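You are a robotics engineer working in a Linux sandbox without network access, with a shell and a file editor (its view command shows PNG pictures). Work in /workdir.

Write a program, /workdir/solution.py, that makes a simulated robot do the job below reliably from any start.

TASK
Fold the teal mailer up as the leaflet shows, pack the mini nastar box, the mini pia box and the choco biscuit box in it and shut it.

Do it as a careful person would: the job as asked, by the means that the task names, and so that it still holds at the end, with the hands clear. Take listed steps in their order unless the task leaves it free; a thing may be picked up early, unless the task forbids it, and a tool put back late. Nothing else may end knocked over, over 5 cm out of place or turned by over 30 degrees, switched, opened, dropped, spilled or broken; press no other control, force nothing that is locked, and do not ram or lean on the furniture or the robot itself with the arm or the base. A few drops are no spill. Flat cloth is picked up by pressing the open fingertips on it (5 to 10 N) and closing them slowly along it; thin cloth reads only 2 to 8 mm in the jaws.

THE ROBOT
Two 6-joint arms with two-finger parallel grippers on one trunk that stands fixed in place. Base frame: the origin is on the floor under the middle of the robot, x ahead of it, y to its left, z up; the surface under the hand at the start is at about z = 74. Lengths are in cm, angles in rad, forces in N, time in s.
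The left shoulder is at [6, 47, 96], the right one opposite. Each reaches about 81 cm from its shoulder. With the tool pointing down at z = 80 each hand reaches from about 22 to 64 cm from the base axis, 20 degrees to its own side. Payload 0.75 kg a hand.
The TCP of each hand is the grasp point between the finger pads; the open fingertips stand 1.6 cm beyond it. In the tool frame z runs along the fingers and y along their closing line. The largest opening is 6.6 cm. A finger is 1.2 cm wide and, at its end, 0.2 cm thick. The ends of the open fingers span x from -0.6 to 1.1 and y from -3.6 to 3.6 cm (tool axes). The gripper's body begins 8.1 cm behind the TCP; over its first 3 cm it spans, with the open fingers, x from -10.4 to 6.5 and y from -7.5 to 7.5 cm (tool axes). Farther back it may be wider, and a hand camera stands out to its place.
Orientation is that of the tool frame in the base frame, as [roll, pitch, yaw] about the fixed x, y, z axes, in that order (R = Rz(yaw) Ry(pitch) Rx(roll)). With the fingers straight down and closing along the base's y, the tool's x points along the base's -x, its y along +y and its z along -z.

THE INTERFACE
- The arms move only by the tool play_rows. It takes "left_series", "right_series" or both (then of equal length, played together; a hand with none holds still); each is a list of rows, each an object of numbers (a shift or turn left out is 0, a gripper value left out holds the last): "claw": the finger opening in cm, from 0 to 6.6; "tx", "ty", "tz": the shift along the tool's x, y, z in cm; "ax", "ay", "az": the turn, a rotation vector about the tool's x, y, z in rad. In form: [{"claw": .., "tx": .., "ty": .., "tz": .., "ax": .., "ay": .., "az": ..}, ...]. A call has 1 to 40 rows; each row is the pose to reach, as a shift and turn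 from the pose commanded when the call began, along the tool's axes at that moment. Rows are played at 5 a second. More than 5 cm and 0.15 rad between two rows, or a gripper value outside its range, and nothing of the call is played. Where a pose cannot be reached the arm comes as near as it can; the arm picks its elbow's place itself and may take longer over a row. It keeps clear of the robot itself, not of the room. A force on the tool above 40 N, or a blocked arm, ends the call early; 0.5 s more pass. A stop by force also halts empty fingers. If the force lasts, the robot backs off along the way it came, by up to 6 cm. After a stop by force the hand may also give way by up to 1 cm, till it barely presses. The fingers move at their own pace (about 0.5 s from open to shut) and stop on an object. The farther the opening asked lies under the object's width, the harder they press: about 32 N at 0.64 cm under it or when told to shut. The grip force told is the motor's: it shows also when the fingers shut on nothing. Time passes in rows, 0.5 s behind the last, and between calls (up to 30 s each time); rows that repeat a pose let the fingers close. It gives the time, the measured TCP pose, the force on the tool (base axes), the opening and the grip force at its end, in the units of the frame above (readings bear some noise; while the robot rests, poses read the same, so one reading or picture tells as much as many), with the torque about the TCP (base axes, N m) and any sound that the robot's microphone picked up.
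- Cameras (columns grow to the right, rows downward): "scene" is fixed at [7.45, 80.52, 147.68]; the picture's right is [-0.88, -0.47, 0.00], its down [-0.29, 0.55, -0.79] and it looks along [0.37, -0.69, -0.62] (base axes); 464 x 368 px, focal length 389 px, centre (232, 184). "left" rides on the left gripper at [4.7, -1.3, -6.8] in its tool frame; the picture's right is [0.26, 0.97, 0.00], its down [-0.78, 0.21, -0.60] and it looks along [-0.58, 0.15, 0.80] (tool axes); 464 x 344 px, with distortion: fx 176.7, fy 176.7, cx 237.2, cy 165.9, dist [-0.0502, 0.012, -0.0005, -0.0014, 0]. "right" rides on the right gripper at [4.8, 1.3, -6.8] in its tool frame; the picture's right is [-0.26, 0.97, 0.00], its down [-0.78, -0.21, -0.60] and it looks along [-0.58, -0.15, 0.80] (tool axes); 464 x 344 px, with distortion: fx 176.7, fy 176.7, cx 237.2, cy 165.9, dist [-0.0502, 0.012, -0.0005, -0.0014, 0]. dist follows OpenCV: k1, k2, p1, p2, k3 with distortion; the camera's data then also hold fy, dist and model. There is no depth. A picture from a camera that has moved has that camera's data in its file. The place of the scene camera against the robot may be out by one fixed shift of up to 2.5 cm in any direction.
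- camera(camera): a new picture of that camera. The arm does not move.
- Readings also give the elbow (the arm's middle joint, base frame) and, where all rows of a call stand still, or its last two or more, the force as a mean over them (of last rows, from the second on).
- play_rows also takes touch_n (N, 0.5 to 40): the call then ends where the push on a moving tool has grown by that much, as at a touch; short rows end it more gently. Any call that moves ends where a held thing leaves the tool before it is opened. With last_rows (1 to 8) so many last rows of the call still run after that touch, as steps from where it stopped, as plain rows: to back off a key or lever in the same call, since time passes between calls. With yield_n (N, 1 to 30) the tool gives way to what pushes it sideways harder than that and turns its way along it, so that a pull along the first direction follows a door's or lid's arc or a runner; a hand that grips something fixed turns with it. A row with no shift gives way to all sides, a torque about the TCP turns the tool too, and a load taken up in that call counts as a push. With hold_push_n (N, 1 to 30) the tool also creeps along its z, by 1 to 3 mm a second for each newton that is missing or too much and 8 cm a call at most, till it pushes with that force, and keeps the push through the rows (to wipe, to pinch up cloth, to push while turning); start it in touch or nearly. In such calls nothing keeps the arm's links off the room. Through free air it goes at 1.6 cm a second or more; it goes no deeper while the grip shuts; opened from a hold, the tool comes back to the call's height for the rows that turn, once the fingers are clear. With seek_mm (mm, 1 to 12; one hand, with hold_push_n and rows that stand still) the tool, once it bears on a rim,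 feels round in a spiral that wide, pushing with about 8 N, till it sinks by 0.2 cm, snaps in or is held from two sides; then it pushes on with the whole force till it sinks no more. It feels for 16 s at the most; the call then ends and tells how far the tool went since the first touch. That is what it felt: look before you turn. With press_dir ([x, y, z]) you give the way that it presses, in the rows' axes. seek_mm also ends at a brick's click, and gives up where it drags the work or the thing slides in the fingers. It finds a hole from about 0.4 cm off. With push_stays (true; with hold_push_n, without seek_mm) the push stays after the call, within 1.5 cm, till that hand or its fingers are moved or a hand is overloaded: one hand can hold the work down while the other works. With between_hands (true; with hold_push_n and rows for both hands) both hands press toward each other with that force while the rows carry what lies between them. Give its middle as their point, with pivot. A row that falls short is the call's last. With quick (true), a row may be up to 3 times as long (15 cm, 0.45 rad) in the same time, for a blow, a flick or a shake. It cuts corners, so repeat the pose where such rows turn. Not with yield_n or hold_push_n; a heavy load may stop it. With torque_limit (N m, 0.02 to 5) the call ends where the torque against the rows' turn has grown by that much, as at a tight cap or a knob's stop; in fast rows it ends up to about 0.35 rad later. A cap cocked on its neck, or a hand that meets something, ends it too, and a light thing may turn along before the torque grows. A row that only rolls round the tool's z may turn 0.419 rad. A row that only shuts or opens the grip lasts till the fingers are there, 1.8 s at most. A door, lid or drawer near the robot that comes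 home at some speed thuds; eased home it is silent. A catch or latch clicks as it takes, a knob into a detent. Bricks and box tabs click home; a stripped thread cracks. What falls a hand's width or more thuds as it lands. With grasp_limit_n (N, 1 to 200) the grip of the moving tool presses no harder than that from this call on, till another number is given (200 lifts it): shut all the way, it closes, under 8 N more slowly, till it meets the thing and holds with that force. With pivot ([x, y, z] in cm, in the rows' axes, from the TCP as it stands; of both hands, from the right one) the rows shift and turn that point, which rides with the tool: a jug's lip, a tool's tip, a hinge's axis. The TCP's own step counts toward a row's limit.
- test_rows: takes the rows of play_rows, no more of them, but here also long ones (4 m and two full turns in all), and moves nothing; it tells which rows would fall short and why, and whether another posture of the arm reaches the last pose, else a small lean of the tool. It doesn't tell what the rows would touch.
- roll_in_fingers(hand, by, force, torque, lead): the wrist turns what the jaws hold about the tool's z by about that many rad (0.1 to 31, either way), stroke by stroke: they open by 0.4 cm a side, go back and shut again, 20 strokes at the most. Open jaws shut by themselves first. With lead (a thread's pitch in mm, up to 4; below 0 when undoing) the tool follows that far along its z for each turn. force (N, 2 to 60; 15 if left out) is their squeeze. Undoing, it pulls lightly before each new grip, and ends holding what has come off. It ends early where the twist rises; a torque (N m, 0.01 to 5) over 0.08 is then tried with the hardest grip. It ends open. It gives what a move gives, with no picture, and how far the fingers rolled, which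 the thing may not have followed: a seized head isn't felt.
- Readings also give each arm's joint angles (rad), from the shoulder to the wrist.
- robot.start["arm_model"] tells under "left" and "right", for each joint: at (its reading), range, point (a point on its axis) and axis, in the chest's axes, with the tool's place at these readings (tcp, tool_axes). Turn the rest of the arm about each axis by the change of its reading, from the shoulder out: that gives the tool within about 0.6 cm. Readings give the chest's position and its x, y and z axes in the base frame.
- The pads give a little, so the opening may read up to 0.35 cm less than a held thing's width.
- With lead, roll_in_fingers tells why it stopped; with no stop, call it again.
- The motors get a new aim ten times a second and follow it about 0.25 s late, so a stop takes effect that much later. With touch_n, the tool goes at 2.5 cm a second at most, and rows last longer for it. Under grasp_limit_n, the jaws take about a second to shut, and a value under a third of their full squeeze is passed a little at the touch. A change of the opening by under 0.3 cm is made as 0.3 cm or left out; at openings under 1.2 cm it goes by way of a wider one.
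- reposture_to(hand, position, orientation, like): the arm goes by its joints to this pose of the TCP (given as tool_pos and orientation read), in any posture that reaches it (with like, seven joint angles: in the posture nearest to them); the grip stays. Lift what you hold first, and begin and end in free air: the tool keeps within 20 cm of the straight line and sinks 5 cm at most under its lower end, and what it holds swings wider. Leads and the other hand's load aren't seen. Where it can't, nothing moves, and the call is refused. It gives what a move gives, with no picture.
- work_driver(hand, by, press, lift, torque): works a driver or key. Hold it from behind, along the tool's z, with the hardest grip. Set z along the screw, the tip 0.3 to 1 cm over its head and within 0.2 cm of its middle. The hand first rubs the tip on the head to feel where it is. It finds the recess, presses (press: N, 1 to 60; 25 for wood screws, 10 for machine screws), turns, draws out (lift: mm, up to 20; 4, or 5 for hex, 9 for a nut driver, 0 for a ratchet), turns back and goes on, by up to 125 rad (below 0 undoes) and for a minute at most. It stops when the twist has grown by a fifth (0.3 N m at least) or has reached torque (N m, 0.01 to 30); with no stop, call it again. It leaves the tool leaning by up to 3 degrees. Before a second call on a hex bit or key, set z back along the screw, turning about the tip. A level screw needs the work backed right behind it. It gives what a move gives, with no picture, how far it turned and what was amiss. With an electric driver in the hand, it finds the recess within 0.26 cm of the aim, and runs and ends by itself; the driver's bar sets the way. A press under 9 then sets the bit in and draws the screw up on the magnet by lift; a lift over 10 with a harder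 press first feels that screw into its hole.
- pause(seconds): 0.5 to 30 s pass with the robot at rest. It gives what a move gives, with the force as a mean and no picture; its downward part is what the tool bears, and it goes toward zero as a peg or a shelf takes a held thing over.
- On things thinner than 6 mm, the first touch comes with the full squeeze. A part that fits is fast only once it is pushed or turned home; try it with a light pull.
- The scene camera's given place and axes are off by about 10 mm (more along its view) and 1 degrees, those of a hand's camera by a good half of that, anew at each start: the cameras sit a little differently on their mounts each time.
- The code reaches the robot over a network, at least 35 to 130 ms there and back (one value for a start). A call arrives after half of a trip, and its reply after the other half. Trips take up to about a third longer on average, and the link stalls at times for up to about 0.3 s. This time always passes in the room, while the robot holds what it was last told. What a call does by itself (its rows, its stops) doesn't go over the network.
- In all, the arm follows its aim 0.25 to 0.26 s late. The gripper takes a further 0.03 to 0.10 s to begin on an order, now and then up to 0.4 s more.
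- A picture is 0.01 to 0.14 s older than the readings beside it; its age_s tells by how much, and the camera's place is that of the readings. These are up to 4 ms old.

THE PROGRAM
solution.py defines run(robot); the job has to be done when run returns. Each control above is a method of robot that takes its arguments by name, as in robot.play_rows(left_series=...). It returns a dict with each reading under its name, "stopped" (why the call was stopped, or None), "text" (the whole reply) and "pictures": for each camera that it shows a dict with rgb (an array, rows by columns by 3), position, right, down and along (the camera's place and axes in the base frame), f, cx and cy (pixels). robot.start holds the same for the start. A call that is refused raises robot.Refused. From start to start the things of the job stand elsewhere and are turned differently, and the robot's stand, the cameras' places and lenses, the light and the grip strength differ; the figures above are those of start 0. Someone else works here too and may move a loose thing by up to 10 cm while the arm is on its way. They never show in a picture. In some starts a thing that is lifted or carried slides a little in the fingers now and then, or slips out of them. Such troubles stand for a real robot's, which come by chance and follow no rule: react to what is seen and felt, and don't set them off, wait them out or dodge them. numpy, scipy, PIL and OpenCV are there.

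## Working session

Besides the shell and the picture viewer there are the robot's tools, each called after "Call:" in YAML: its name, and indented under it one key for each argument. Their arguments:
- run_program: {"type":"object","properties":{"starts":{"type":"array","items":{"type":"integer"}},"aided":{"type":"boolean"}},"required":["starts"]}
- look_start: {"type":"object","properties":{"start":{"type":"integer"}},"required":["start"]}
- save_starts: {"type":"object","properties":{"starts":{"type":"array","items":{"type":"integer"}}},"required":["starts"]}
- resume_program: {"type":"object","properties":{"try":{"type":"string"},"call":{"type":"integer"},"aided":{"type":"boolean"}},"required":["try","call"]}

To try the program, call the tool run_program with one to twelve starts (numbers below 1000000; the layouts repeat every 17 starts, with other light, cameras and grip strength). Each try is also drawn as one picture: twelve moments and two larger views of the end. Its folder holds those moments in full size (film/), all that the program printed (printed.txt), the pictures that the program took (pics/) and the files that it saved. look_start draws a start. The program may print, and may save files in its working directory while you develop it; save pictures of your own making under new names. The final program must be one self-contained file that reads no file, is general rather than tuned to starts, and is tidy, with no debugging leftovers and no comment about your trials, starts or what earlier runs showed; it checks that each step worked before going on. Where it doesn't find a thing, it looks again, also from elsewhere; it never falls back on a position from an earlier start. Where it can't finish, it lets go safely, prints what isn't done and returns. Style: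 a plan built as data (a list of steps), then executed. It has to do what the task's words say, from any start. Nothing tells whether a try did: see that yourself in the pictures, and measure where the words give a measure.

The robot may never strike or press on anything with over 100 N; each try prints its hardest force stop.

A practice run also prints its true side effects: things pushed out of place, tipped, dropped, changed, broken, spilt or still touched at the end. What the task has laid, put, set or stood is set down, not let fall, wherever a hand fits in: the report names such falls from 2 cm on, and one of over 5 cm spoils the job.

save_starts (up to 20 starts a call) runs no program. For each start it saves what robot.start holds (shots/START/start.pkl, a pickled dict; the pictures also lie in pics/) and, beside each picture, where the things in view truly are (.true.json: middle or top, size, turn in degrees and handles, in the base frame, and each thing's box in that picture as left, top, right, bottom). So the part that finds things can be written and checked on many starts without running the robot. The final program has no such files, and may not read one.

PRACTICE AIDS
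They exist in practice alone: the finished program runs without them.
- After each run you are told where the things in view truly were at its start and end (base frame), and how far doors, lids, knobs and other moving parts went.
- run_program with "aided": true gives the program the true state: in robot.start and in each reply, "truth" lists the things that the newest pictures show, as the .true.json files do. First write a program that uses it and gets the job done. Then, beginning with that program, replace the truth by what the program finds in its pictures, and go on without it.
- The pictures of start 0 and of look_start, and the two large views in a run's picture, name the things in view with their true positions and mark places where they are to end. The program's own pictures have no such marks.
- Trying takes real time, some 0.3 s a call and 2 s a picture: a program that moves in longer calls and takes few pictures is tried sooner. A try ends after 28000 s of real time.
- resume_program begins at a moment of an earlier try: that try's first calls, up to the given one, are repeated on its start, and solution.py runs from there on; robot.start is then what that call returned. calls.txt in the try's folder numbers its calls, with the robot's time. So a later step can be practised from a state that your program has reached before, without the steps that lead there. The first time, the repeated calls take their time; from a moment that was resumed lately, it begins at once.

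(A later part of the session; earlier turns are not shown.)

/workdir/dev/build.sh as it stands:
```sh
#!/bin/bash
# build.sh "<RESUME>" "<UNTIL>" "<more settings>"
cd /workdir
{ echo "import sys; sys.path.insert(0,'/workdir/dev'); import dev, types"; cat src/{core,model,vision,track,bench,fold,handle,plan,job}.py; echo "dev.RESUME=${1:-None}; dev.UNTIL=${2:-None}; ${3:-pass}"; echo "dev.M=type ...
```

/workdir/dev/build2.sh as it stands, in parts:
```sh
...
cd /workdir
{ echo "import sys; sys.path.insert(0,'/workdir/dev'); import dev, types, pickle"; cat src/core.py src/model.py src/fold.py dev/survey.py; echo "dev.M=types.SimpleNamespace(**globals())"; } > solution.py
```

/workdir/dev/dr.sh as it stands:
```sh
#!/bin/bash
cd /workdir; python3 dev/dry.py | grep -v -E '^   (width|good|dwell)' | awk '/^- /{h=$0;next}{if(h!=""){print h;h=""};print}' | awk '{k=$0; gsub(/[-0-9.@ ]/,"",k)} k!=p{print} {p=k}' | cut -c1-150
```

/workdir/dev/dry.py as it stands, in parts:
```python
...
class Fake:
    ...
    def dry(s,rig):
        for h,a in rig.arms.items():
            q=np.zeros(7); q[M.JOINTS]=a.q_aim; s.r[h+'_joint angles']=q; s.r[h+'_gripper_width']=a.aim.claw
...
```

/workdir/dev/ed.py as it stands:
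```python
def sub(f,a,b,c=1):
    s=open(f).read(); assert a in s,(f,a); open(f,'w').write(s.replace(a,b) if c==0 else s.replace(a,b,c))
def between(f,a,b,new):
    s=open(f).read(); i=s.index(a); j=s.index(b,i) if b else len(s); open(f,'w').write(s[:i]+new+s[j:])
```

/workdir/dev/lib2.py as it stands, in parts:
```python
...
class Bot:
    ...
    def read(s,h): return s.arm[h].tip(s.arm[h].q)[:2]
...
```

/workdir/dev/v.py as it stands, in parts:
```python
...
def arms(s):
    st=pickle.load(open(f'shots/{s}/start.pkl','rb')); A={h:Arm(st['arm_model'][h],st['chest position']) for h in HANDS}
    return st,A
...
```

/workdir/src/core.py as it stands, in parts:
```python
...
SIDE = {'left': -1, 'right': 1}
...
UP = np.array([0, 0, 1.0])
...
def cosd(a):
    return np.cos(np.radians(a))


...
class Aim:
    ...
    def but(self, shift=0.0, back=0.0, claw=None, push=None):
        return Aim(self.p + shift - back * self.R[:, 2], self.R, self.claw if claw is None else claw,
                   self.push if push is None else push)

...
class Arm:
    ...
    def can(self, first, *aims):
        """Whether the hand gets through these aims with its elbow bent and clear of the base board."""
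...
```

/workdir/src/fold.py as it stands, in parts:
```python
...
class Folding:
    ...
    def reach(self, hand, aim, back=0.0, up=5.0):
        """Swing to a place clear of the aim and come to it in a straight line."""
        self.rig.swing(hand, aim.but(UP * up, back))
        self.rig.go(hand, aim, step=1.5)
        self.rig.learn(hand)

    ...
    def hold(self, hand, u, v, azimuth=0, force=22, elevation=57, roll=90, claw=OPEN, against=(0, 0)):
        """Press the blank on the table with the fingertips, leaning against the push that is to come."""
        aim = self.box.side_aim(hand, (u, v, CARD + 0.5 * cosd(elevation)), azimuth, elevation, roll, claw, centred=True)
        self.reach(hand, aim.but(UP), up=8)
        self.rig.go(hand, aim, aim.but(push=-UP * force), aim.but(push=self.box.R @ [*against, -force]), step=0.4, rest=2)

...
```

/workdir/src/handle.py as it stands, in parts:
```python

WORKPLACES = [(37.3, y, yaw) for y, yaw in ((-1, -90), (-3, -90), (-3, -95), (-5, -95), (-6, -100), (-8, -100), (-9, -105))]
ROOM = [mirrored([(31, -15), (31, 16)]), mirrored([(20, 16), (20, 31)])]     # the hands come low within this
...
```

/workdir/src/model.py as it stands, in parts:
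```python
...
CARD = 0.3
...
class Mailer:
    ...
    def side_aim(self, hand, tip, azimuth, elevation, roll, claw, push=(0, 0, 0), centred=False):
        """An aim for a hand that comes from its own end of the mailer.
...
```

View /workdir/m.png

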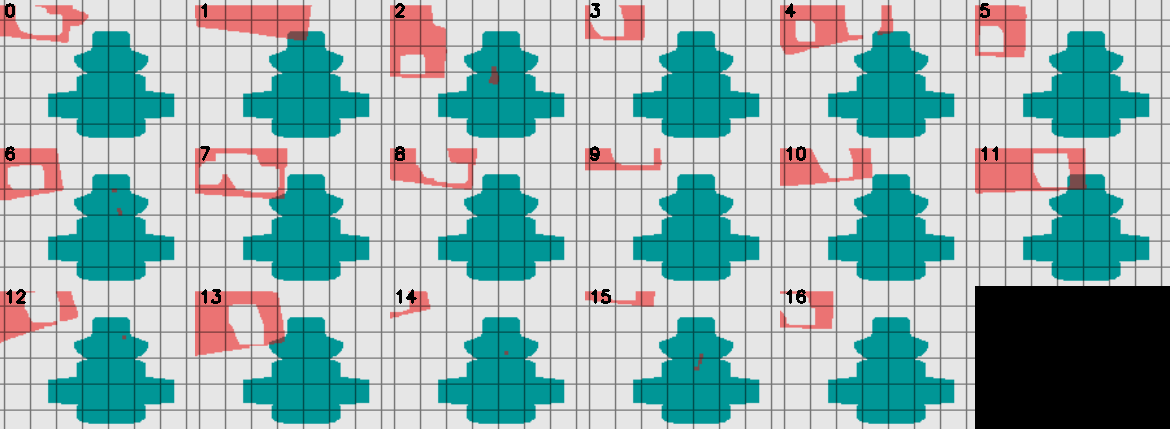

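```bash
cd /workdir && python3 - <<'P'
exec(open('dev/ed.py').read())
sub('src/fold.py',"""        aim = self.box.side_aim(hand, (u, v, CARD + 0.5 * cosd(elevation)), azimuth, elevation, roll, claw, centred=True)
        self.reach(hand, aim.but(UP), up=8)
""","""        for ease in range(5):
            tip = (u + 0.7 * ease * SIDE[hand], v, CARD + 0.5 * cosd(elevation))
            aim = self.box.side_aim(hand, tip, azimuth - 3 * ease, elevation - 2 * ease, roll, claw, centred=True)
            if self.rig.arms[hand].can(aim.but(9 * UP), aim):
                break
        if ease: dev.log('   ease', ease)  #DEV
        self.reach(hand, aim.but(UP), up=8)
""")
P
dev/build.sh; (S=5 W=37.3,-5,-100 D=a dev/dr.sh > /tmp/a.txt &  S=5 W=37.3,-3,-105 D=b dev/dr.sh > /tmp/b.txt; wait); cat /tmp/a.txt; echo; cat /tmp/b.txt
```

```text
- None survey 
workplace [  37.3   -5.  -100. ]
- None clear_away 
   carry right [ 61.8 -10.9  20. ] -24 (array([ 60., -34.,   0.]), 0.95) 0
   carry left [ 24.9   29.63 104.  ] 0 (array([28., 36., 30.]), 0.95) 0
   CLOSE l [-25.   -6.6   0.8] 6 stand:0.3@4
- None calibrate 
   skipped left 10 0 9
- right pry front (2.2, -12.2) (0, -1) (1, 0) 1 {'front': 88} 3.8 
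   CLOSE r [ 2.  -1.7  7.1] 40 stand:0.5@8 j5:0.4@6
- right crease_tab front ear 158 
   CLOSE r [10.7 -8.2  3.6] 7 j5:0.5@6
- left roll_side 
   CLOSE l [-8.5 -0.4  1.8] 6 body-left inner:0.2@0
- right roll_side 
   CLOSE r [ 8.5 -0.4  1.8] 6 body-right inner:0.3@0
- None pack mini nastar box 
   carry left [ 28.  36. 210.] -12 (array([  37.3,   -5. , -102. ]), 2.45) 0
   CLOSE l [-0.  -0.   2.5] 12 body-lid:0.1@10
- None pack mini pia box 
   carry right [ 32. -42. 150.] 0 (array([  37.3,   -5. , -102. ]), 2.95) 0
   CLOSE r [-0. -0.  3.] 12 body-lid:0.4@10
- None pack choco biscuit box 
   carry right [ 60. -34.   0.] 0 (array([  37.3,   -5. , -102. ]), 4.55) 0
- right tuck 
 dry time 1084.3999999999987

Could not fold the right front ear in: the right hand cannot reach [ 25. -13.  85.]. Not done: fold the right front ear in; fold the left back ear in;
- None survey 
workplace [  37.3   -3.  -105. ]
- None clear_away 
   carry right [ 61.8 -10.9  20. ] -24 (array([ 54., -34.,   0.]), 0.95) 0
   carry left [ 24.9   29.63 104.  ] 0 (array([28., 36., 30.]), 0.95) 0
   CLOSE l [-25.   -6.6   0.8] 6 stand:0.3@4
- None calibrate 
   skipped left 10 0 9
- right pry front (2.2, -12.2) (0, -1) (1, 0) 1 {'front': 88} 3.8 
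   CLOSE r [ 2.  -1.7  7.1] 40 stand:0.2@8
- right pry right back ear (12.86, 8.6) (1, 0) (0, -1) 1 {'right back ear': 48} 2.5 
   ease 1
- right crease_tab front ear 158 
TROUBLE the right hand cannot reach [ 25. -13.  85.]
 dry time 510.29999999999956
```

```bash
cd /workdir && sed -i 's/((-1, -90), (-3, -90), (-3, -95), (-5, -95), (-6, -100), (-8, -100), (-9, -105))/((-1, -90), (-3, -90), (-3, -95), (-5, -95), (-5, -100), (-6, -100))/' src/handle.py && dev/build.sh && cat > dev/drall.sh <<'P'
#!/bin/bash
cd /workdir; export OMP_NUM_THREADS=1 OPENBLAS_NUM_THREADS=1
echo ${@:-$(seq 0 16)} | tr ' ' '\n' | xargs -P2 -I{} sh -c 'S={} D=_{} TH=0.3 python3 dev/dry.py > /tmp/dr_{}.txt 2>&1'
for s in ${@:-$(seq 0 16)}; do echo "#$s $(grep -E '^workplace' /tmp/dr_$s.txt | tr -s ' ') carries $(grep -c carry /tmp/dr_$s.txt) drags $(grep -c 'None drag' /tmp/dr_$s.txt) $(grep -E 'TROUBLE|Error|dry time' /tmp/dr_$s.txt| tr '\n' ' ' | cut -c1-120)"; grep CLOSE /tmp/dr_$s.txt | grep -v 'inner:0' | cut -c1-110; done
P
chmod +x dev/drall.sh; dev/drall.sh
```

```text
#0 workplace [ 37.3 -1. -90. ] carries 5 drags 1  dry time 1043.6999999999996 
   CLOSE l [0.  0.  2.5] 12 body-lid:0.2@10
   CLOSE l [0.  0.  2.5] 4 body-lid:0.2@0
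   CLOSE l [ 0.   0.  12.5] 6 body-lid:0.2@0
#1 workplace [ 37.3 -6. -100. ] carries 6 drags 1  dry time 1084.399999999999 
   CLOSE l [0.  0.  2.5] 12 body-lid:0.1@10
   CLOSE l [0.  0.  2.5] 4 body-lid:0.1@0
   CLOSE l [ 0.   0.  12.5] 6 body-lid:0.1@0
#2 workplace [ 37.3 -6. -100. ] carries 5 drags 1  dry time 1073.3999999999985 
   CLOSE l [0.  0.  2.5] 12 body-lid:0.1@10
   CLOSE l [0.  0.  2.5] 4 body-lid:0.1@0
   CLOSE l [ 0.   0.  12.5] 6 body-lid:0.1@0
#3 workplace [ 37.3 -1. -90. ] carries 6 drags 1  dry time 1075.3999999999996 
   CLOSE l [0.  0.  2.5] 12 body-lid:0.2@10
   CLOSE l [0.  0.  2.5] 4 body-lid:0.2@0
   CLOSE l [ 0.   0.  12.5] 6 body-lid:0.2@0
#4 workplace [ 37.3 -6. -100. ] carries 6 drags 1  dry time 1098.3999999999994 
   CLOSE l [0.  0.  2.5] 12 body-lid:0.1@10
   CLOSE l [0.  0.  2.5] 4 body-lid:0.1@0
   CLOSE l [ 0.   0.  12.5] 6 body-lid:0.1@0
#5 workplace [ 37.3 -1. -90. ] carries 6 drags 1  dry time 1087.199999999999 
   CLOSE l [-25.   -6.6   0.8] 6 stand:0.3@4
   CLOSE l [-25.   -6.6   0.8] 7 stand:0.3@0
   CLOSE l [0.  0.  2.5] 12 body-lid:0.2@10
   CLOSE l [0.  0.  2.5] 4 body-lid:0.2@0
   CLOSE l [ 0.   0.  12.5] 6 body-lid:0.2@0
#6 workplace [ 37.3 -6. -100. ] carries 5 drags 1  dry time 1047.4999999999989 
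   CLOSE l [-0.  -0.   2.5] 12 body-lid:0.1@10
   CLOSE l [-0.  -0.   2.5] 4 body-lid:0.1@0
   CLOSE l [-0.  -0.  12.5] 6 body-lid:0.1@0
#7 workplace [ 37.3 -5. -95. ] carries 5 drags 1  dry time 1070.3999999999996 
   CLOSE l [0.  0.  2.5] 12 body-lid:0.1@10
   CLOSE l [0.  0.  2.5] 4 body-lid:0.1@0
   CLOSE l [ 0.   0.  12.5] 6 body-lid:0.1@0
#8 workplace [ 37.3 -1. -90. ] carries 6 drags 1  dry time 1085.499999999999 
   CLOSE l [-0.  -0.   2.5] 12 body-lid:0.2@10
   CLOSE l [-0.  -0.   2.5] 4 body-lid:0.2@0
   CLOSE l [-0.  -0.  12.5] 6 body-lid:0.2@0
#9 workplace [ 37.3 -1. -90. ] carries 6 drags 1  dry time 1075.1999999999991 
   CLOSE l [ 0.  -0.   2.5] 12 body-lid:0.2@10
   CLOSE l [ 0.  -0.   2.5] 4 body-lid:0.2@0
   CLOSE l [ 0.  -0.  12.5] 6 body-lid:0.2@0
#10 workplace [ 37.3 -3. -90. ] carries 5 drags 1  dry time 1037.399999999999 
   CLOSE l [0.  0.  2.5] 12 body-lid:0.2@10
   CLOSE l [0.  0.  2.5] 4 body-lid:0.2@0
   CLOSE l [ 0.   0.  12.5] 6 body-lid:0.2@0
#11 workplace [ 37.3 -6. -100. ] carries 4 drags 1  dry time 1016.999999999999 
   CLOSE l [0.  0.  2.5] 12 body-lid:0.1@10
   CLOSE l [0.  0.  2.5] 4 body-lid:0.1@0
   CLOSE l [ 0.   0.  12.5] 6 body-lid:0.1@0
#12 workplace [ 37.3 -1. -90. ] carries 6 drags 1  dry time 1084.4999999999986 
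   CLOSE l [0.  0.  2.5] 12 body-lid:0.2@10
   CLOSE l [0.  0.  2.5] 4 body-lid:0.2@0
   CLOSE l [ 0.   0.  12.5] 6 body-lid:0.2@0
#13 workplace [ 37.3 -5. -95. ] carries 5 drags 1  dry time 1046.6999999999998 
   CLOSE l [0.  0.  2.5] 12 body-lid:0.1@10
   CLOSE l [0.  0.  2.5] 4 body-lid:0.1@0
   CLOSE l [ 0.   0.  12.5] 6 body-lid:0.1@0
#14 workplace [ 37.3 -1. -90. ] carries 5 drags 1  dry time 1048.499999999999 
   CLOSE l [-0.   0.   2.5] 12 body-lid:0.2@10
   CLOSE l [-0.   0.   2.5] 4 body-lid:0.2@0
   CLOSE l [-0.   0.  12.5] 6 body-lid:0.2@0
#15 workplace [ 37.3 -1. -90. ] carries 5 drags 1  dry time 1039.8999999999994 
   CLOSE l [0.  0.  2.5] 12 body-lid:0.2@10
   CLOSE l [0.  0.  2.5] 4 body-lid:0.2@0
   CLOSE l [ 0.   0.  12.5] 6 body-lid:0.2@0
#16 workplace [ 37.3 -1. -90. ] carries 6 drags 1  dry time 1058.3999999999994 
   CLOSE l [0.  0.  2.5] 12 body-lid:0.2@10
   CLOSE l [0.  0.  2.5] 4 body-lid:0.2@0
   CLOSE l [ 0.   0.  12.5] 6 body-lid:0.2@0
```

```bash
cd /workdir && dev/build.sh None None "dev.FIX=True; dev.QUIET=False"
```

```text
(no output)
```

Call:
run_program:
  starts: [5,0,11,8]
  aided: true

```text
start 5: the program ran to its end; ended at 196 s after 94 calls; force stops 0; side effects: none; picture: runs/047_start5/film.png
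truly, at the start (base frame, cm): teal mailer middle [34.9, 5.8, 74.1], turned -82.0 degrees; mini nastar box middle [22.4, 25.3, 74.8], turned 104.0 degrees; teal mailer inside top [35.2, 5.9, 74.3], turned -82.0 degrees; mini pia box middle [34.4, -26.7, 74.8], turned 109.0 degrees; choco biscuit box middle [61.8, -10.9, 74.8], turned -160.0 degrees; teal mailer left back ear middle [41.6, 17.5, 74.1], turned to 0.0 degrees (shut 90.0, open 0.0); teal mailer left outer wall middle [33.1, 18.2, 74.1], turned to -0.0 degrees (shut 90.0, open 0.0); teal mailer left wall top middle [32.5, 22.1, 74.1], turned to 0.0 degrees (shut 90.0, open 0.0); teal mailer back wall middle [43.3, 7.0, 74.1], turned to -0.0 degrees (shut 90.0, open 0.0); teal mailer left inner wall middle [32.0, 26.0, 74.1], turned to 0.0 degrees (shut 90.0, open 0.0); teal mailer left lid wing middle [50.0, 18.4, 74.1], turned to 0.0 degrees (shut 90.0, open 0.0); teal mailer left front ear middle [25.0, 15.1, 74.1], turned to -0.0 degrees (shut 90.0, open 0.0); teal mailer right wall top middle [37.2, -10.5, 74.1], turned to 0.0 degrees (shut 90.0, open 0.0); teal mailer right inner wall middle [37.8, -14.4, 74.1], turned to 0.0 degrees (shut 90.0, open 0.0); teal mailer right outer wall middle [36.6, -6.6, 74.1], turned to -0.0 degrees (shut 90.0, open 0.0); teal mailer right front ear middle [28.1, -5.9, 74.1], turned to -0.0 degrees (shut 90.0, open 0.0)
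truly, at the end (base frame, cm): teal mailer middle [34.9, 5.8, 74.1], turned -82.0 degrees; mini nastar box middle [23.0, 26.1, 74.8], turned 104.0 degrees; teal mailer inside top [35.2, 5.9, 74.3], turned -82.0 degrees; mini pia box middle [34.5, -40.4, 74.8], turned 119.0 degrees; choco biscuit box middle [56.9, -27.5, 74.8], turned 90.0 degrees; teal mailer left inner wall middle [32.0, 26.0, 74.1], turned to 0.0 degrees (shut 90.0, open 0.0); teal mailer left wall top middle [32.5, 22.1, 74.1], turned to 0.0 degrees (shut 90.0, open 0.0); teal mailer left front ear middle [25.0, 15.1, 74.1], turned to -0.0 degrees (shut 90.0, open 0.0); teal mailer left outer wall middle [33.1, 18.2, 74.1], turned to -0.0 degrees (shut 90.0, open 0.0); teal mailer left back ear middle [41.6, 17.5, 74.1], turned to 0.0 degrees (shut 90.0, open 0.0); teal mailer front wall middle [26.4, 4.6, 74.1], turned to -0.0 degrees (shut 90.0, open 0.0); teal mailer back wall middle [43.3, 7.0, 74.1], turned to -0.0 degrees (shut 90.0, open 0.0); teal mailer left lid wing middle [50.0, 18.4, 74.1], turned to 0.0 degrees (shut 90.0, open 0.0); teal mailer right front ear middle [28.1, -5.9, 74.1], turned to -0.0 degrees (shut 90.0, open 0.0); teal mailer right inner wall middle [37.8, -14.4, 74.1], turned to 0.0 degrees (shut 90.0, open 0.0); teal mailer lid middle [51.6, 8.2, 74.1], turned to -0.0 degrees (shut 90.0, open 0.0)
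truly, parts that move: teal mailer left back ear turns from 90 (shut) to 0 (open) degrees: 0 at the start, 0 to 0 on the way, 0 at the end; teal mailer left outer wall turns from 90 (shut) to 0 (open) degrees: -0 at the start, -0 to -0 on the way, -0 at the end; teal mailer left wall top turns from 90 (shut) to 0 (open) degrees: 0 at the start, 0 to 0 on the way, 0 at the end; teal mailer back wall turns from 90 (shut) to 0 (open) degrees: -0 at the start, -0 to -0 on the way, -0 at the end; teal mailer left inner wall turns from 90 (shut) to 0 (open) degrees: 0 at the start, 0 to 0 on the way, 0 at the end; teal mailer left lid wing turns from 90 (shut) to 0 (open) degrees: 0 at the start, 0 to 0 on the way, 0 at the end; teal mailer left front ear turns from 90 (shut) to 0 (open) degrees: -0 at the start, -0 to -0 on the way, -0 at the end; teal mailer right wall top turns from 90 (shut) to 0 (open) degrees: 0 at the start, 0 to 0 on the way, 0 at the end
Could not make room: the left hand fell short. Not done: make room; lay the blank square; measure the blank; keep the room free; raise the front wall; stand the back wall up; stand the front wall up; fold the right back ear in; fold the right front ear in; fold the left back ear in; fold the left front ear in; roll the left side wall over the ears; roll the right side wall over the ears; pack the mini nastar box; pack the mini pia box; pack the choco biscuit box; fold the tuck flap; fold the right wing in; fold the left wing in; shut the lid

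start 0: the program ran to its end; ended at 474 s after 190 calls; force stops 1, the hardest at 40 N; side effects: post box lid is still touched; post box left side is still touched; picture: runs/047_start0/film.png
truly, at the start (base frame, cm): teal mailer middle [29.2, -5.7, 74.1], turned -84.0 degrees; mini nastar box middle [46.1, 26.9, 74.8], turned -18.0 degrees; teal mailer inside top [29.6, -5.6, 74.3], turned -84.0 degrees; mini pia box middle [57.4, -21.1, 74.8], turned -151.0 degrees; choco biscuit box middle [48.9, -38.7, 74.8], turned 165.0 degrees; teal mailer left back ear middle [36.5, 5.8, 74.1], turned to 0.0 degrees (shut 90.0, open 0.0); teal mailer left outer wall middle [28.0, 6.8, 74.1], turned to -0.0 degrees (shut 90.0, open 0.0); teal mailer left wall top middle [27.6, 10.7, 74.1], turned to 0.0 degrees (shut 90.0, open 0.0); teal mailer left inner wall middle [27.2, 14.6, 74.1], turned to 0.0 degrees (shut 90.0, open 0.0); teal mailer left lid wing middle [44.9, 6.3, 74.1], turned to 0.0 degrees (shut 90.0, open 0.0); teal mailer right inner wall middle [31.2, -25.9, 74.1], turned to 0.0 degrees (shut 90.0, open 0.0); teal mailer back wall middle [37.7, -4.8, 74.1], turned to -0.0 degrees (shut 90.0, open 0.0); teal mailer left front ear middle [19.8, 4.1, 74.1], turned to -0.0 degrees (shut 90.0, open 0.0); teal mailer right wall top middle [30.8, -22.1, 74.1], turned to 0.0 degrees (shut 90.0, open 0.0); teal mailer lid middle [46.1, -4.0, 74.1], turned to -0.0 degrees (shut 90.0, open 0.0); teal mailer right back ear middle [38.6, -15.4, 74.1], turned to 0.0 degrees (shut 90.0, open 0.0)
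truly, at the end (base frame, cm): teal mailer middle [35.7, -1.8, 74.2], turned -91.0 degrees; mini nastar box middle [46.1, 33.9, 74.8], turned -1.0 degrees; teal mailer inside top [36.1, -1.8, 74.4], turned -91.0 degrees; mini pia box middle [57.6, -28.5, 74.8], turned 89.0 degrees; choco biscuit box middle [48.9, -38.7, 74.8], turned 165.0 degrees; teal mailer left wall top middle [36.1, 14.7, 74.2], turned to 0.5 degrees (shut 90.0, open 0.0); teal mailer right lid wing middle [39.0, -12.1, 86.2], turned to 0.0 degrees (shut 90.0, open 0.0); teal mailer left outer wall middle [36.0, 10.7, 74.1], turned to 0.6 degrees (shut 90.0, open 0.0); teal mailer left inner wall middle [36.1, 18.6, 74.2], turned to -0.0 degrees (shut 90.0, open 0.0); teal mailer left back ear middle [40.3, 8.8, 77.6], turned to 0.0 degrees (shut 90.0, open 0.0); teal mailer right back ear middle [38.8, -12.2, 77.7], turned to 28.2 degrees (shut 90.0, open 0.0); teal mailer lid middle [39.2, -1.7, 86.2], turned to -4.9 degrees (shut 90.0, open 0.0); teal mailer left front ear middle [29.0, 9.0, 76.9], turned to 0.0 degrees (shut 90.0, open 0.0); teal mailer back wall middle [40.0, -1.8, 77.9], turned to 98.7 degrees (shut 90.0, open 0.0); teal mailer left lid wing middle [39.4, 8.6, 86.0], turned to 0.0 degrees (shut 90.0, open 0.0); teal mailer tuck flap middle [38.6, -1.6, 94.2], turned to -0.0 degrees (shut 90.0, open 0.0)
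truly, parts that move: teal mailer left back ear turns from 90 (shut) to 0 (open) degrees: 0 at the start, 0 to 0 on the way, 0 at the end; teal mailer left outer wall turns from 90 (shut) to 0 (open) degrees: -0 at the start, -0 to 0.6 on the way, 0.6 at the end; teal mailer left wall top turns from 90 (shut) to 0 (open) degrees: 0 at the start, 0 to 0.5 on the way, 0.5 at the end; teal mailer left inner wall turns from 90 (shut) to 0 (open) degrees: 0 at the start, 0 to 0 on the way, -0 at the end; teal mailer left lid wing turns from 90 (shut) to 0 (open) degrees: 0 at the start, 0 to 0 on the way, 0 at the end; teal mailer right inner wall turns from 90 (shut) to 0 (open) degrees: 0 at the start, 0 to 0 on the way, -0 at the end; teal mailer back wall turns from 90 (shut) to 0 (open) degrees: -0 at the start, -0 to 99.3 on the way, 98.7 at the end; teal mailer left front ear turns from 90 (shut) to 0 (open) degrees: -0 at the start, -0 to -0 on the way, 0 at the end
Could not stand the back wall up: the right hand was stopped. Not done: stand the back wall up; stand the front wall up; fold the right back ear in; fold the right front ear in; fold the left back ear in; fold the left front ear in; roll the left side wall over the ears; roll the right side wall over the ears; pack the mini nastar box; pack the mini pia box; pack the choco biscuit box; fold the tuck flap; fold the right wing in; fold the left wing in; shut the lid

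start 11: the program ran to its end; ended at 480 s after 184 calls; force stops 1, the hardest at 42 N; side effects: post box lid is still touched; post box left side is still touched; picture: runs/047_start11/film.png
truly, at the start (base frame, cm): teal mailer middle [34.3, -12.2, 74.1], turned -89.0 degrees; mini nastar box middle [23.0, 33.0, 74.8], turned 139.0 degrees; teal mailer inside top [34.7, -12.2, 74.3], turned -89.0 degrees; mini pia box middle [38.1, -44.8, 74.8], turned -52.0 degrees; choco biscuit box middle [47.6, -32.3, 74.8], turned 16.0 degrees; teal mailer left outer wall middle [34.2, 0.3, 74.1], turned to -0.0 degrees (shut 90.0, open 0.0); teal mailer left wall top middle [34.1, 4.3, 74.1], turned to 0.0 degrees (shut 90.0, open 0.0); teal mailer left back ear middle [42.6, -1.4, 74.1], turned to 0.0 degrees (shut 90.0, open 0.0); teal mailer left inner wall middle [34.1, 8.2, 74.1], turned to 0.0 degrees (shut 90.0, open 0.0); teal mailer left front ear middle [25.8, -1.7, 74.1], turned to -0.0 degrees (shut 90.0, open 0.0); teal mailer back wall middle [42.9, -12.1, 74.1], turned to -0.0 degrees (shut 90.0, open 0.0); teal mailer front wall middle [25.8, -12.3, 74.1], turned to -0.0 degrees (shut 90.0, open 0.0); teal mailer left lid wing middle [51.0, -1.6, 74.1], turned to 0.0 degrees (shut 90.0, open 0.0); teal mailer right inner wall middle [34.6, -32.6, 74.1], turned to 0.0 degrees (shut 90.0, open 0.0); teal mailer right wall top middle [34.5, -28.7, 74.1], turned to 0.0 degrees (shut 90.0, open 0.0); teal mailer lid middle [51.3, -12.0, 74.1], turned to -0.0 degrees (shut 90.0, open 0.0)
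truly, at the end (base frame, cm): teal mailer middle [35.7, -7.2, 74.2], turned -100.0 degrees; mini nastar box middle [23.0, 33.0, 74.8], turned 139.0 degrees; teal mailer inside top [36.1, -7.2, 74.3], turned -100.0 degrees; mini pia box middle [38.1, -44.8, 74.8], turned -52.0 degrees; choco biscuit box middle [55.9, -36.5, 74.8], turned 0.0 degrees; teal mailer left wall top middle [38.7, 9.1, 74.2], turned to 0.5 degrees (shut 90.0, open 0.0); teal mailer right lid wing middle [38.0, -18.1, 86.0], turned to 0.0 degrees (shut 90.0, open 0.0); teal mailer left outer wall middle [38.0, 5.1, 74.1], turned to 0.1 degrees (shut 90.0, open 0.0); teal mailer left inner wall middle [39.3, 12.9, 74.2], turned to -0.0 degrees (shut 90.0, open 0.0); teal mailer left back ear middle [42.1, 2.5, 77.6], turned to 0.0 degrees (shut 90.0, open 0.0); teal mailer right back ear middle [37.4, -18.1, 77.5], turned to 24.9 degrees (shut 90.0, open 0.0); teal mailer lid middle [39.9, -7.9, 86.2], turned to -8.1 degrees (shut 90.0, open 0.0); teal mailer left front ear middle [30.8, 4.6, 77.0], turned to 0.0 degrees (shut 90.0, open 0.0); teal mailer back wall middle [40.1, -7.9, 77.8], turned to 96.6 degrees (shut 90.0, open 0.0); teal mailer left lid wing middle [41.7, 2.3, 86.0], turned to 0.0 degrees (shut 90.0, open 0.0); teal mailer tuck flap middle [40.1, -7.9, 94.2], turned to -0.0 degrees (shut 90.0, open 0.0)
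truly, parts that move: teal mailer left outer wall turns from 90 (shut) to 0 (open) degrees: -0 at the start, -0 to 0.1 on the way, 0.1 at the end; teal mailer left wall top turns from 90 (shut) to 0 (open) degrees: 0 at the start, 0 to 0.5 on the way, 0.5 at the end; teal mailer left back ear turns from 90 (shut) to 0 (open) degrees: 0 at the start, 0 to 0 on the way, 0 at the end; teal mailer left inner wall turns from 90 (shut) to 0 (open) degrees: 0 at the start, 0 to 0 on the way, -0 at the end; teal mailer left front ear turns from 90 (shut) to 0 (open) degrees: -0 at the start, -0 to -0 on the way, 0 at the end; teal mailer back wall turns from 90 (shut) to 0 (open) degrees: -0 at the start, -0 to 96.6 on the way, 96.6 at the end; teal mailer front wall turns from 90 (shut) to 0 (open) degrees: -0 at the start, -0 to 95.7 on the way, 53.8 at the end; teal mailer left lid wing turns from 90 (shut) to 0 (open) degrees: 0 at the start, 0 to 0 on the way, 0 at the end
Could not stand the back wall up: the right hand was stopped. Not done: stand the back wall up; stand the front wall up; fold the right back ear in; fold the right front ear in; fold the left back ear in; fold the left front ear in; roll the left side wall over the ears; roll the right side wall over the ears; pack the mini nastar box; pack the mini pia box; pack the choco biscuit box; fold the tuck flap; fold the right wing in; fold the left wing in; shut the lid

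start 8: the program ran to its end; ended at 212 s after 105 calls; force stops 0; side effects: none; picture: runs/047_start8/film.png
truly, at the start (base frame, cm): teal mailer middle [41.4, -25.1, 74.1], turned 18.0 degrees; mini nastar box middle [47.4, 26.8, 74.8], turned -14.0 degrees; teal mailer inside top [41.3, -24.7, 74.3], turned 18.0 degrees; mini pia box middle [35.8, -47.8, 74.8], turned -49.0 degrees; choco biscuit box middle [65.7, -31.0, 74.8], turned -67.0 degrees; teal mailer tuck flap middle [33.7, -1.3, 74.1], turned to -0.0 degrees (shut 90.0, open 0.0); teal mailer lid middle [36.1, -9.0, 74.1], turned to -0.0 degrees (shut 90.0, open 0.0); teal mailer left lid wing middle [26.3, -12.3, 74.1], turned to 0.0 degrees (shut 90.0, open 0.0); teal mailer right lid wing middle [46.0, -5.9, 74.1], turned to 0.0 degrees (shut 90.0, open 0.0); teal mailer left outer wall middle [29.5, -28.9, 74.1], turned to -0.0 degrees (shut 90.0, open 0.0); teal mailer left front ear middle [33.9, -36.3, 74.1], turned to -0.0 degrees (shut 90.0, open 0.0); teal mailer left wall top middle [25.7, -30.2, 74.1], turned to -0.0 degrees (shut 90.0, open 0.0); teal mailer back wall middle [38.7, -16.9, 74.1], turned to -0.0 degrees (shut 90.0, open 0.0); teal mailer left inner wall middle [22.0, -31.4, 74.1], turned to -0.0 degrees (shut 90.0, open 0.0); teal mailer front wall middle [44.0, -33.2, 74.1], turned to -0.0 degrees (shut 90.0, open 0.0); teal mailer left back ear middle [28.7, -20.4, 74.1], turned to 0.0 degrees (shut 90.0, open 0.0)
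truly, at the end (base frame, cm): teal mailer middle [37.8, -11.9, 74.2], turned -1.0 degrees; mini nastar box middle [48.8, 33.4, 74.8], turned 0.0 degrees; teal mailer inside top [37.8, -11.5, 74.3], turned -1.0 degrees; mini pia box middle [35.8, -47.8, 74.8], turned -49.0 degrees; choco biscuit box middle [59.9, -38.6, 74.8], turned -150.0 degrees; teal mailer front wall middle [37.6, -20.5, 74.2], turned to 0.0 degrees (shut 90.0, open 0.0); teal mailer left front ear middle [27.0, -20.1, 74.2], turned to 0.0 degrees (shut 90.0, open 0.0); teal mailer left outer wall middle [25.3, -11.7, 74.2], turned to 0.0 degrees (shut 90.0, open 0.0); teal mailer right front ear middle [48.3, -20.6, 74.2], turned to 0.0 degrees (shut 90.0, open 0.0); teal mailer left wall top middle [21.3, -11.6, 74.2], turned to -0.0 degrees (shut 90.0, open 0.0); teal mailer left inner wall middle [17.4, -11.5, 74.1], turned to -0.0 degrees (shut 90.0, open 0.0); teal mailer right outer wall middle [50.3, -12.2, 74.2], turned to 0.0 degrees (shut 90.0, open 0.0); teal mailer back wall middle [38.0, -3.4, 74.2], turned to -0.0 degrees (shut 90.0, open 0.0); teal mailer left back ear middle [27.3, -3.3, 74.2], turned to 0.0 degrees (shut 90.0, open 0.0); teal mailer right wall top middle [54.3, -12.3, 74.2], turned to -0.0 degrees (shut 90.0, open 0.0); teal mailer right back ear middle [48.6, -3.8, 74.2], turned to 0.0 degrees (shut 90.0, open 0.0)
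truly, parts that move: teal mailer tuck flap turns from 90 (shut) to 0 (open) degrees: -0 at the start, -0 to -0 on the way, -0 at the end; teal mailer lid turns from 90 (shut) to 0 (open) degrees: -0 at the start, -0 to -0 on the way, 0 at the end; teal mailer left lid wing turns from 90 (shut) to 0 (open) degrees: 0 at the start, 0 to 0 on the way, 0 at the end; teal mailer right lid wing turns from 90 (shut) to 0 (open) degrees: 0 at the start, 0 to 0 on the way, 0 at the end; teal mailer left outer wall turns from 90 (shut) to 0 (open) degrees: -0 at the start, -0 to -0 on the way, 0 at the end; teal mailer left front ear turns from 90 (shut) to 0 (open) degrees: -0 at the start, -0 to -0 on the way, 0 at the end; teal mailer left wall top turns from 90 (shut) to 0 (open) degrees: -0 at the start, -0 to -0 on the way, -0 at the end; teal mailer back wall turns from 90 (shut) to 0 (open) degrees: -0 at the start, -0 to -0 on the way, -0 at the end
Could not lay the blank square: the mailer is not where it was. Not done: lay the blank square; measure the blank; keep the room free; raise the front wall; stand the back wall up; stand the front wall up; fold the right back ear in; fold the right front ear in; fold the left back ear in; fold the left front ear in; roll the left side wall over the ears; roll the right side wall over the ears; pack the mini nastar box; pack the mini pia box; pack the choco biscuit box; fold the tuck flap; fold the right wing in; fold the left wing in; shut the lid
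```

```bash
cd /workdir; cat > dev/ev.sh <<'P'
#!/bin/bash
# ev.sh run start [lines] : events
d=$(ls -d /workdir/runs/${1}_start${2}); grep -E -v '^[0-9]+ [lr] \[' $d/log.txt | sed 's/  */ /g; s/\[ /[/g' | cut -c1-${4:-150} | tail -${3:-80}; grep STOP $d/log.txt | cut -c1-160
P
cat > dev/lg.sh <<'P'
#!/bin/bash
# lg.sh run start t0 t1 : all lines between two clocks
d=$(ls -d /workdir/runs/${1}_start${2}); awk -v a=$3 -v b=${4:-99999} '/^[0-9]+ [lr] /{t=$1} t>=a&&t<=b' $d/log.txt | sed 's/  */ /g; s/\[ /[/g' | cut -c1-${5:-200}
P
dev/ev.sh 047 0; dev/ev.sh 047 11 ; dev/ev.sh 047 5; dev/ev.sh 047 8
```

```text
== find the things at 0.0
- None survey 
 used 11111111111111111111 [29.45 -5.73 -84.01] 73.67
 see 0.95 359 [29.4 -5.7 -84. ] [0.3 -0. 0.2]
 workplace [37.3 -1. -90. ] {'mini nastar box': array([46.3 , 26.98, 162.09]), 'mini pia box': array([57.71, -20.89, 29.68]), 'choco biscuit box': arr
== make room at 99.4
- None clear_away 
 good mini pia [57.53 -21.05 29.89] fill 0.90 [57.4, -21.1, 74.8] -151.0 0
 carry right [57.53 -21.05 209.89] 0 (array([58., -28., 90.]), 0.95) 0
 width 4.93
 good mini pia [57.91 -28.32 89.41] fill 0.88 [57.6, -28.5, 74.8] 89.0 0
 good mini nast [46.26 26.92 162.75] fill 1.01 [46.1, 26.9, 74.8] -18.0 0
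 carry left [46.26 26.92 162.75] 0 (array([46., 34., 0.]), 0.95) 180
 width 4.74
 good mini nast [46.42 33.94 -0.72] fill 1.00 [46.1, 33.9, 74.8] -1.0 0
== lay the blank square at 167.2
- None drag 
 see 0.96 193 [29.4 -5.6 -84.3] [0.3 0.1 -0.1]
 see 0.92 340 [37. -1.3 -87.7] [0.3 0.1 0.3]
== measure the blank at 190.6
- None calibrate 
 used 11111111111 [37.08 -1.34 -87.73] 73.67
 see 0.87 358 [37.1 -1.3 -87.7] [0.4 -0. 0.3]
 touch error left -0.03
 touch error right 0.14
 see 0.95 330 [37. -1.3 -87.8] [0.3 0.1 0.3]
== keep the room free at 283.8
== raise the front wall at 283.8
- right pry front (2.2, -12.2) (0, -1) (1, 0) 1 {'front': 88} 3.8 
 see 0.95 330 [37. -1.3 -87.8] [0.3 0.1 0.1]
 see 0.94 373 front=54 [37. -1.3 -87.9] [0.4 0.1 0.1]
== stand the back wall up at 325.5
- right pry right back ear (12.86, 8.6) (1, 0) (0, -1) 1 {'right back ear': 48} 2.5 
 see 0.94 371 front=53 [37.1 -1.6 -87.7] [0.4 -0.1 0.2]
 see 0.92 373 front=53 [37.2 -1.5 -87.7] [0.4 0. 0.2]
 see 0.95 364 front=53 rbe=19 [37.2 -1.5 -87.8] [0.4 0.1 0.2]
- right pry right back ear (12.86, 8.6) (1, 0) (0, -1) 1 {'right back ear': 48} 2.5 1
 see 0.96 374 front=53 rbe=36 [37.2 -1.5 -87.8] [0.4 0.1 0.2]
- right raise_back 82 
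 see 0.94 375 front=53 rbe=36 [37.1 -1.6 -87.7] [0.3 -0. 0.2]
 see 0.93 374 front=53 rbe=34 [37.2 -1.5 -87.7] [0.4 0.1 0.2]
 see 0.87 371 front=53 back=36 rbe=32 [37.1 -1.5 -87.3] [0.3 -0. 0.1]
- right crease_back 156 -68 
 see 0.96 354 front=53 back=37 rbe=33 [37.1 -1.5 -87.1] [0.3 -0. 0.3]
 see 0.92 370 front=53 back=37 rbe=31 [37.2 -1.5 -87.3] [0.3 0.1 0.1]
 ['stopped in row 2 (right hand): the force on the tool passed its limit at 40 N (the readings are from after the stop); the commanded pose is now the
TROUBLE the right hand was stopped
== end at 474.2
474 r [6.4 -2.4 5.4] e 0.37 4.25 5.13 F 0 -0 -0 w 0.19 STOP stopped in row 2 (right hand): the force on the tool passed its limit at 40 N (the reading
== find the things at 0.0
- None survey 
 used 11111111111111111111 [34.42 -11.82 -89.16] 74.07
 see 1.00 352 [34.4 -11.8 -89.2] [0.1 0.4 0.1]
 workplace [37.3 -6. -100. ] {'mini nastar box': array([22.9 , 33.23, 139.56]), 'mini pia box': array([38.16, -44.48, 128.08]), 'choco biscuit box': a
== make room at 100.2
- None clear_away 
 good choco bis [47.84 -31.81 15.72] fill 0.91 [47.6, -32.3, 74.8] 16.0 0
 carry right [47.84 -31.81 195.72] 0 (array([56., -36., 0.]), 0.95) 180
 width 4.69
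 good choco bis [56.18 -35.91 0.48] fill 0.88 [55.9, -36.5, 74.8] 0.0 0
== lay the blank square at 141.4
- None drag 
 see 0.98 198 [34.4 -11.7 -89.3] [0.2 0.5 -0.1]
 see 0.90 344 [36.7 -7.3 -93.1] [0.2 0.3 0.1]
- None drag 1
 see 0.96 194 [36.6 -7.2 -93.3] [0.1 0.4 -0.1]
 see 0.91 338 [37. -6.6 -97.1] [0.2 0.3 0.2]
== measure the blank at 188.7
- None calibrate 
 used 11111111111 [37.06 -6.55 -97.07] 73.9
 see 1.00 352 [37.1 -6.6 -97.1] [0.2 0.4 0.2]
 touch error left 0.03
 touch error right 0.02
 see 0.94 330 [37.1 -6.5 -97.1] [0.2 0.4 0.2]
== keep the room free at 281.6
== raise the front wall at 281.6
- right pry front (2.2, -12.2) (0, -1) (1, 0) 1 {'front': 88} 3.8 
 see 0.96 330 [37.1 -6.6 -97. ] [0.3 0.4 0.2]
 see 0.94 325 [37.1 -6.6 -97. ] [0.2 0.4 0.1]
- right pry front (2.2, -12.2) (0, -1) (1, 0) 1 {'front': 88} 3.8 1
 see 0.96 354 front=54 [37.1 -6.6 -97. ] [0.3 0.4 0.1]
== stand the back wall up at 355.7
- right pry right back ear (12.86, 8.6) (1, 0) (0, -1) 1 {'right back ear': 48} 2.5 
 see 0.90 376 front=54 [36.9 -6.6 -97.2] [0.1 0.4 0.1]
 see 0.92 350 front=54 [37. -6.6 -97. ] [0.2 0.4 0.3]
 see 0.97 352 front=54 rbe=28 [37. -6.6 -96.8] [0.3 0.4 0.1]
- right raise_back 82 
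 see 0.92 374 front=54 rbe=28 [36.9 -6.7 -96.8] [0.1 0.4 0.1]
 see 0.93 356 front=54 rbe=28 [37. -6.7 -96.7] [0.2 0.4 0.2]
 see 0.96 353 front=54 back=36 rbe=27 [37. -6.7 -96.6] [0.3 0.3 0.1]
- right crease_back 156 -68 
 see 1.00 355 front=54 back=37 rbe=28 [36.9 -6.7 -96.6] [0.1 0.3 0.1]
 see 1.01 353 front=54 back=36 rbe=27 [37. -6.7 -96.6] [0.2 0.4 0.1]
 ['stopped in row 22 (right hand): the force on the tool passed its limit at 42 N (the readings are from after the stop); the commanded pose is now th
TROUBLE the right hand was stopped
== end at 479.6
480 r [6.5 -1.7 6.1] e 0.41 4.36 4.44 F 1 -2 0 w 0.2 STOP stopped in row 22 (right hand): the force on the tool passed its limit at 42 N (the readin
== find the things at 0.0
- None survey 
 used 11111111111111111111 [35.9 5.75 -81.4 ] 73.84
 see 1.00 351 [35.9 5.7 -81.4] [1. -0.1 0.6]
 workplace [37.3 -1. -90. ] {'mini nastar box': array([23.29, 25.22, 105.36]), 'mini pia box': array([35.64, -26.66, 108.86]), 'choco biscuit box': ar
== make room at 97.6
- None clear_away 
 good choco bis [62.87 -10.86 20.69] fill 0.85 [61.8, -10.9, 74.8] -160.0 0
 carry right [62.87 -10.86 20.69] -24 (array([58., -28., 90.]), 0.95) 180
 width 4.66
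 good choco bis [58.12 -27.44 89.54] fill 0.81 [56.9, -27.5, 74.8] 90.0 0
 good mini pia [35.67 -26.47 110.27] fill 0.91 [34.4, -26.7, 74.8] 109.0 0
 carry right [35.67 -26.47 110.27] 0 (array([36., -40., 120.]), 0.95) 0
 width 4.93
 good mini pia [35.82 -40.27 120. ] fill 0.92 [34.5, -40.4, 74.8] 119.0 0
 good mini nast [23.37 25.12 104.68] fill 0.97 [22.4, 25.3, 74.8] 104.0 0
 good mini nast [24.1 26.03 104.91] fill 0.89 [23.0, 26.1, 74.8] 104.0 0
 carry left [24.1 26.03 104.91] 0 (array([28., 36., 0.]), 0.95) 0
 ["left hand out of reach, approached as far as the arm can: row 3 (row 3: the arm would meet the robot's body; short by 0.3 cm and 0.0 rad)"]
TROUBLE the left hand fell short
== end at 196.4
== find the things at 0.0
- None survey 
 used 11111111111111111111 [41.5 -24.63 18.4 ] 73.9
 see 0.75 399 [41.5 -24.6 18.4] [0.1 0.4 0.3]
 workplace [37.3 -1. -90. ] {'mini nastar box': array([47.02, 27.13, 167.93]), 'mini pia box': array([36.03, -47.51, 130.74]), 'choco biscuit box': ar
== make room at 98.0
- None clear_away 
 good choco bis [65.74 -30.47 113.94] fill 0.88 [65.7, -31.0, 74.8] -67.0 0
 good choco bis [63.04 -30.45 112.5 ] fill 0.81 [62.9, -31.0, 74.8] -67.0 0
 carry right [63.04 -30.45 112.5 ] 0 (array([60., -38., 30.]), 0.95) 0
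 width 4.68
 good choco bis [60.21 -38.25 31.36] fill 0.74 [59.9, -38.6, 74.8] -150.0 0
 good mini nast [47.12 27.34 166.45] fill 1.01 [47.4, 26.8, 74.8] -14.0 0
 carry left [47.12 27.34 166.45] 0 (array([48., 34., 0.]), 0.95) 180
 width 4.79
 good mini nast [48.4 33.93 0.03] fill 1.00 [48.8, 33.4, 74.8] 0.0 0
== lay the blank square at 188.9
- None drag 
 see 0.94 199 [41.6 -24.6 18.4] [0.2 0.5 0.4]
 no fit right {'n': 316, 'clear': np.int64(287), 'found': np.int64(85), 'rms': np.float64(0.7682871684522413), 'wobble': array([-0. , 0. , -0.02, 0. ,
 no fit scene {'n': 376, 'clear': np.int64(231), 'found': np.int64(66), 'rms': np.float64(0.8186692675012515), 'wobble': array([0. , -0. , -0.01, 0. ,
 no fit left {'n': 105, 'clear': np.int64(46), 'found': np.int64(17), 'rms': np.float64(0.2774877373907937), 'wobble': array([0., -0., -0., 0., -0., 0
TROUBLE the mailer is not where it was
== end at 211.7
```

```bash
cd /workdir && dev/lg.sh 047 0 425 480 170; dev/lg.sh 047 8 188 212 150; ls runs/047_start0/film runs/047_start0/pics | tail -30 | tr '\n' ' '
```

```text
427 r [7.6 4.8 6.0] e 0.61 0.30 -0.24 F 5 -4 6 w 2.45 
435 r [6.0 8.3 6.0] e 0.43 0.41 -0.27 F 2 -0 -6 w 4.53 
437 r [13.4 8.3 9.0] e 0.15 0.17 0.14 F -2 7 -5 w 4.52 
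439 r [21.0 -3.0 15.0] e -0.20 0.02 0.44 F -1 6 -3 w 6.6 
 see 0.87 371 front=53 back=36 rbe=32 [37.1 -1.5 -87.3] [0.3 -0. 0.1]
- right crease_back 156 -68 
442 l [-4.4 -1.6 0.4] e -0.25 -0.05 -0.14 F -3 -1 2 w 0.0 
444 l [-4.4 -1.6 10.0] e -0.15 -0.02 -0.33 F -0 0 -4 w 0.0 
450 l [-21.0 -3.0 15.0] e -0.01 -0.10 0.28 F 2 5 -4 w 6.58 
 see 0.96 354 front=53 back=37 rbe=33 [37.1 -1.5 -87.1] [0.3 -0. 0.3]
454 l [-14.5 0.8 9.6] e -0.06 0.05 -0.16 F -5 -5 1 w 6.58 
456 l [-14.5 0.8 1.6] e -0.01 -0.15 -0.16 F -3 -4 3 w 6.58 
460 l [-14.5 0.8 0.6] e 0.41 0.19 0.09 F 1 2 25 w 6.55 
 see 0.92 370 front=53 back=37 rbe=31 [37.2 -1.5 -87.3] [0.3 0.1 0.1]
463 r [16.2 15.2 7.8] e 0.10 0.06 -0.25 F 1 -10 5 w 5.0 
465 r [6.5 13.2 6.3] e 0.06 0.08 -0.39 F 5 -11 5 w 5.0 
466 r [6.5 13.2 6.3] e 0.03 0.14 -0.30 F 1 -2 2 w 0.19 
472 r [6.5 -1.7 6.1] e 0.25 3.65 4.48 F -3 18 30 w 0.2 
474 r [6.4 -2.4 5.4] e 0.37 4.25 5.13 F 0 -0 -0 w 0.19 STOP stopped in row 2 (right hand): the force on the tool passed its limit at 40 N (the reading
 ['stopped in row 2 (right hand): the force on the tool passed its limit at 40 N (the readings are from after the stop); the commanded pose is now the measured one']
TROUBLE the right hand was stopped
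== end at 474.2
189 l [10.1 60.5 22.1] e 0.13 0.38 0.27 F 6 -5 0 w 6.59 
== lay the blank square at 188.9
- None drag 
190 l [10.1 60.5 22.1] e 0.00 0.23 0.27 F 5 -3 2 w 6.59 
192 r [3.0 4.0 12.3] e -0.00 -0.05 -0.33 F -8 -2 0 w 6.59 
 see 0.94 199 [41.6 -24.6 18.4] [0.2 0.5 0.4]
193 r [3.0 4.0 9.3] e 0.15 -0.07 -0.09 F 2 0 2 w 6.59 
195 r [3.0 4.0 1.3] e 0.03 0.03 -0.12 F 1 1 2 w 6.59 
197 r [3.0 4.0 0.3] e -0.19 -0.01 -0.19 F 1 -1 15 w 6.55 
204 r [6.1 19.5 0.3] e -0.23 0.16 -0.18 F -3 -9 14 w 6.52 
206 r [3.0 4.0 5.3] e 0.00 -0.34 -0.64 F 0 -1 -4 w 6.59 
212 r [21.0 -3.0 15.0] e -0.03 -0.12 0.02 F -2 6 -2 w 6.59 
 no fit right {'n': 316, 'clear': np.int64(287), 'found': np.int64(85), 'rms': np.float64(0.7682871684522413), 'wobble': array([-0. , 0. , -0.02, 0. ,
 no fit scene {'n': 376, 'clear': np.int64(231), 'found': np.int64(66), 'rms': np.float64(0.8186692675012515), 'wobble': array([0. , -0. , -0.01, 0. ,
 no fit left {'n': 105, 'clear': np.int64(46), 'found': np.int64(17), 'rms': np.float64(0.2774877373907937), 'wobble': array([0., -0., -0., 0., -0., 0
TROUBLE the mailer is not where it was
== end at 211.7
132_right.json 132_right.png 134_right.json 134_right.png 135_scene.json 135_scene.png 147_right.json 147_right.png 152_right.json 152_right.png 163_right.json 163_right.png 167_left.json 167_left.png 172_right.json 172_right.png 182_right.json 182_right.png 192_right.json 192_right.png 196_left.json 196_left.png 201_right.json 201_right.png 211_right.json 211_right.png 215_left.json 215_left.png 220_right.json 220_right.png 
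```

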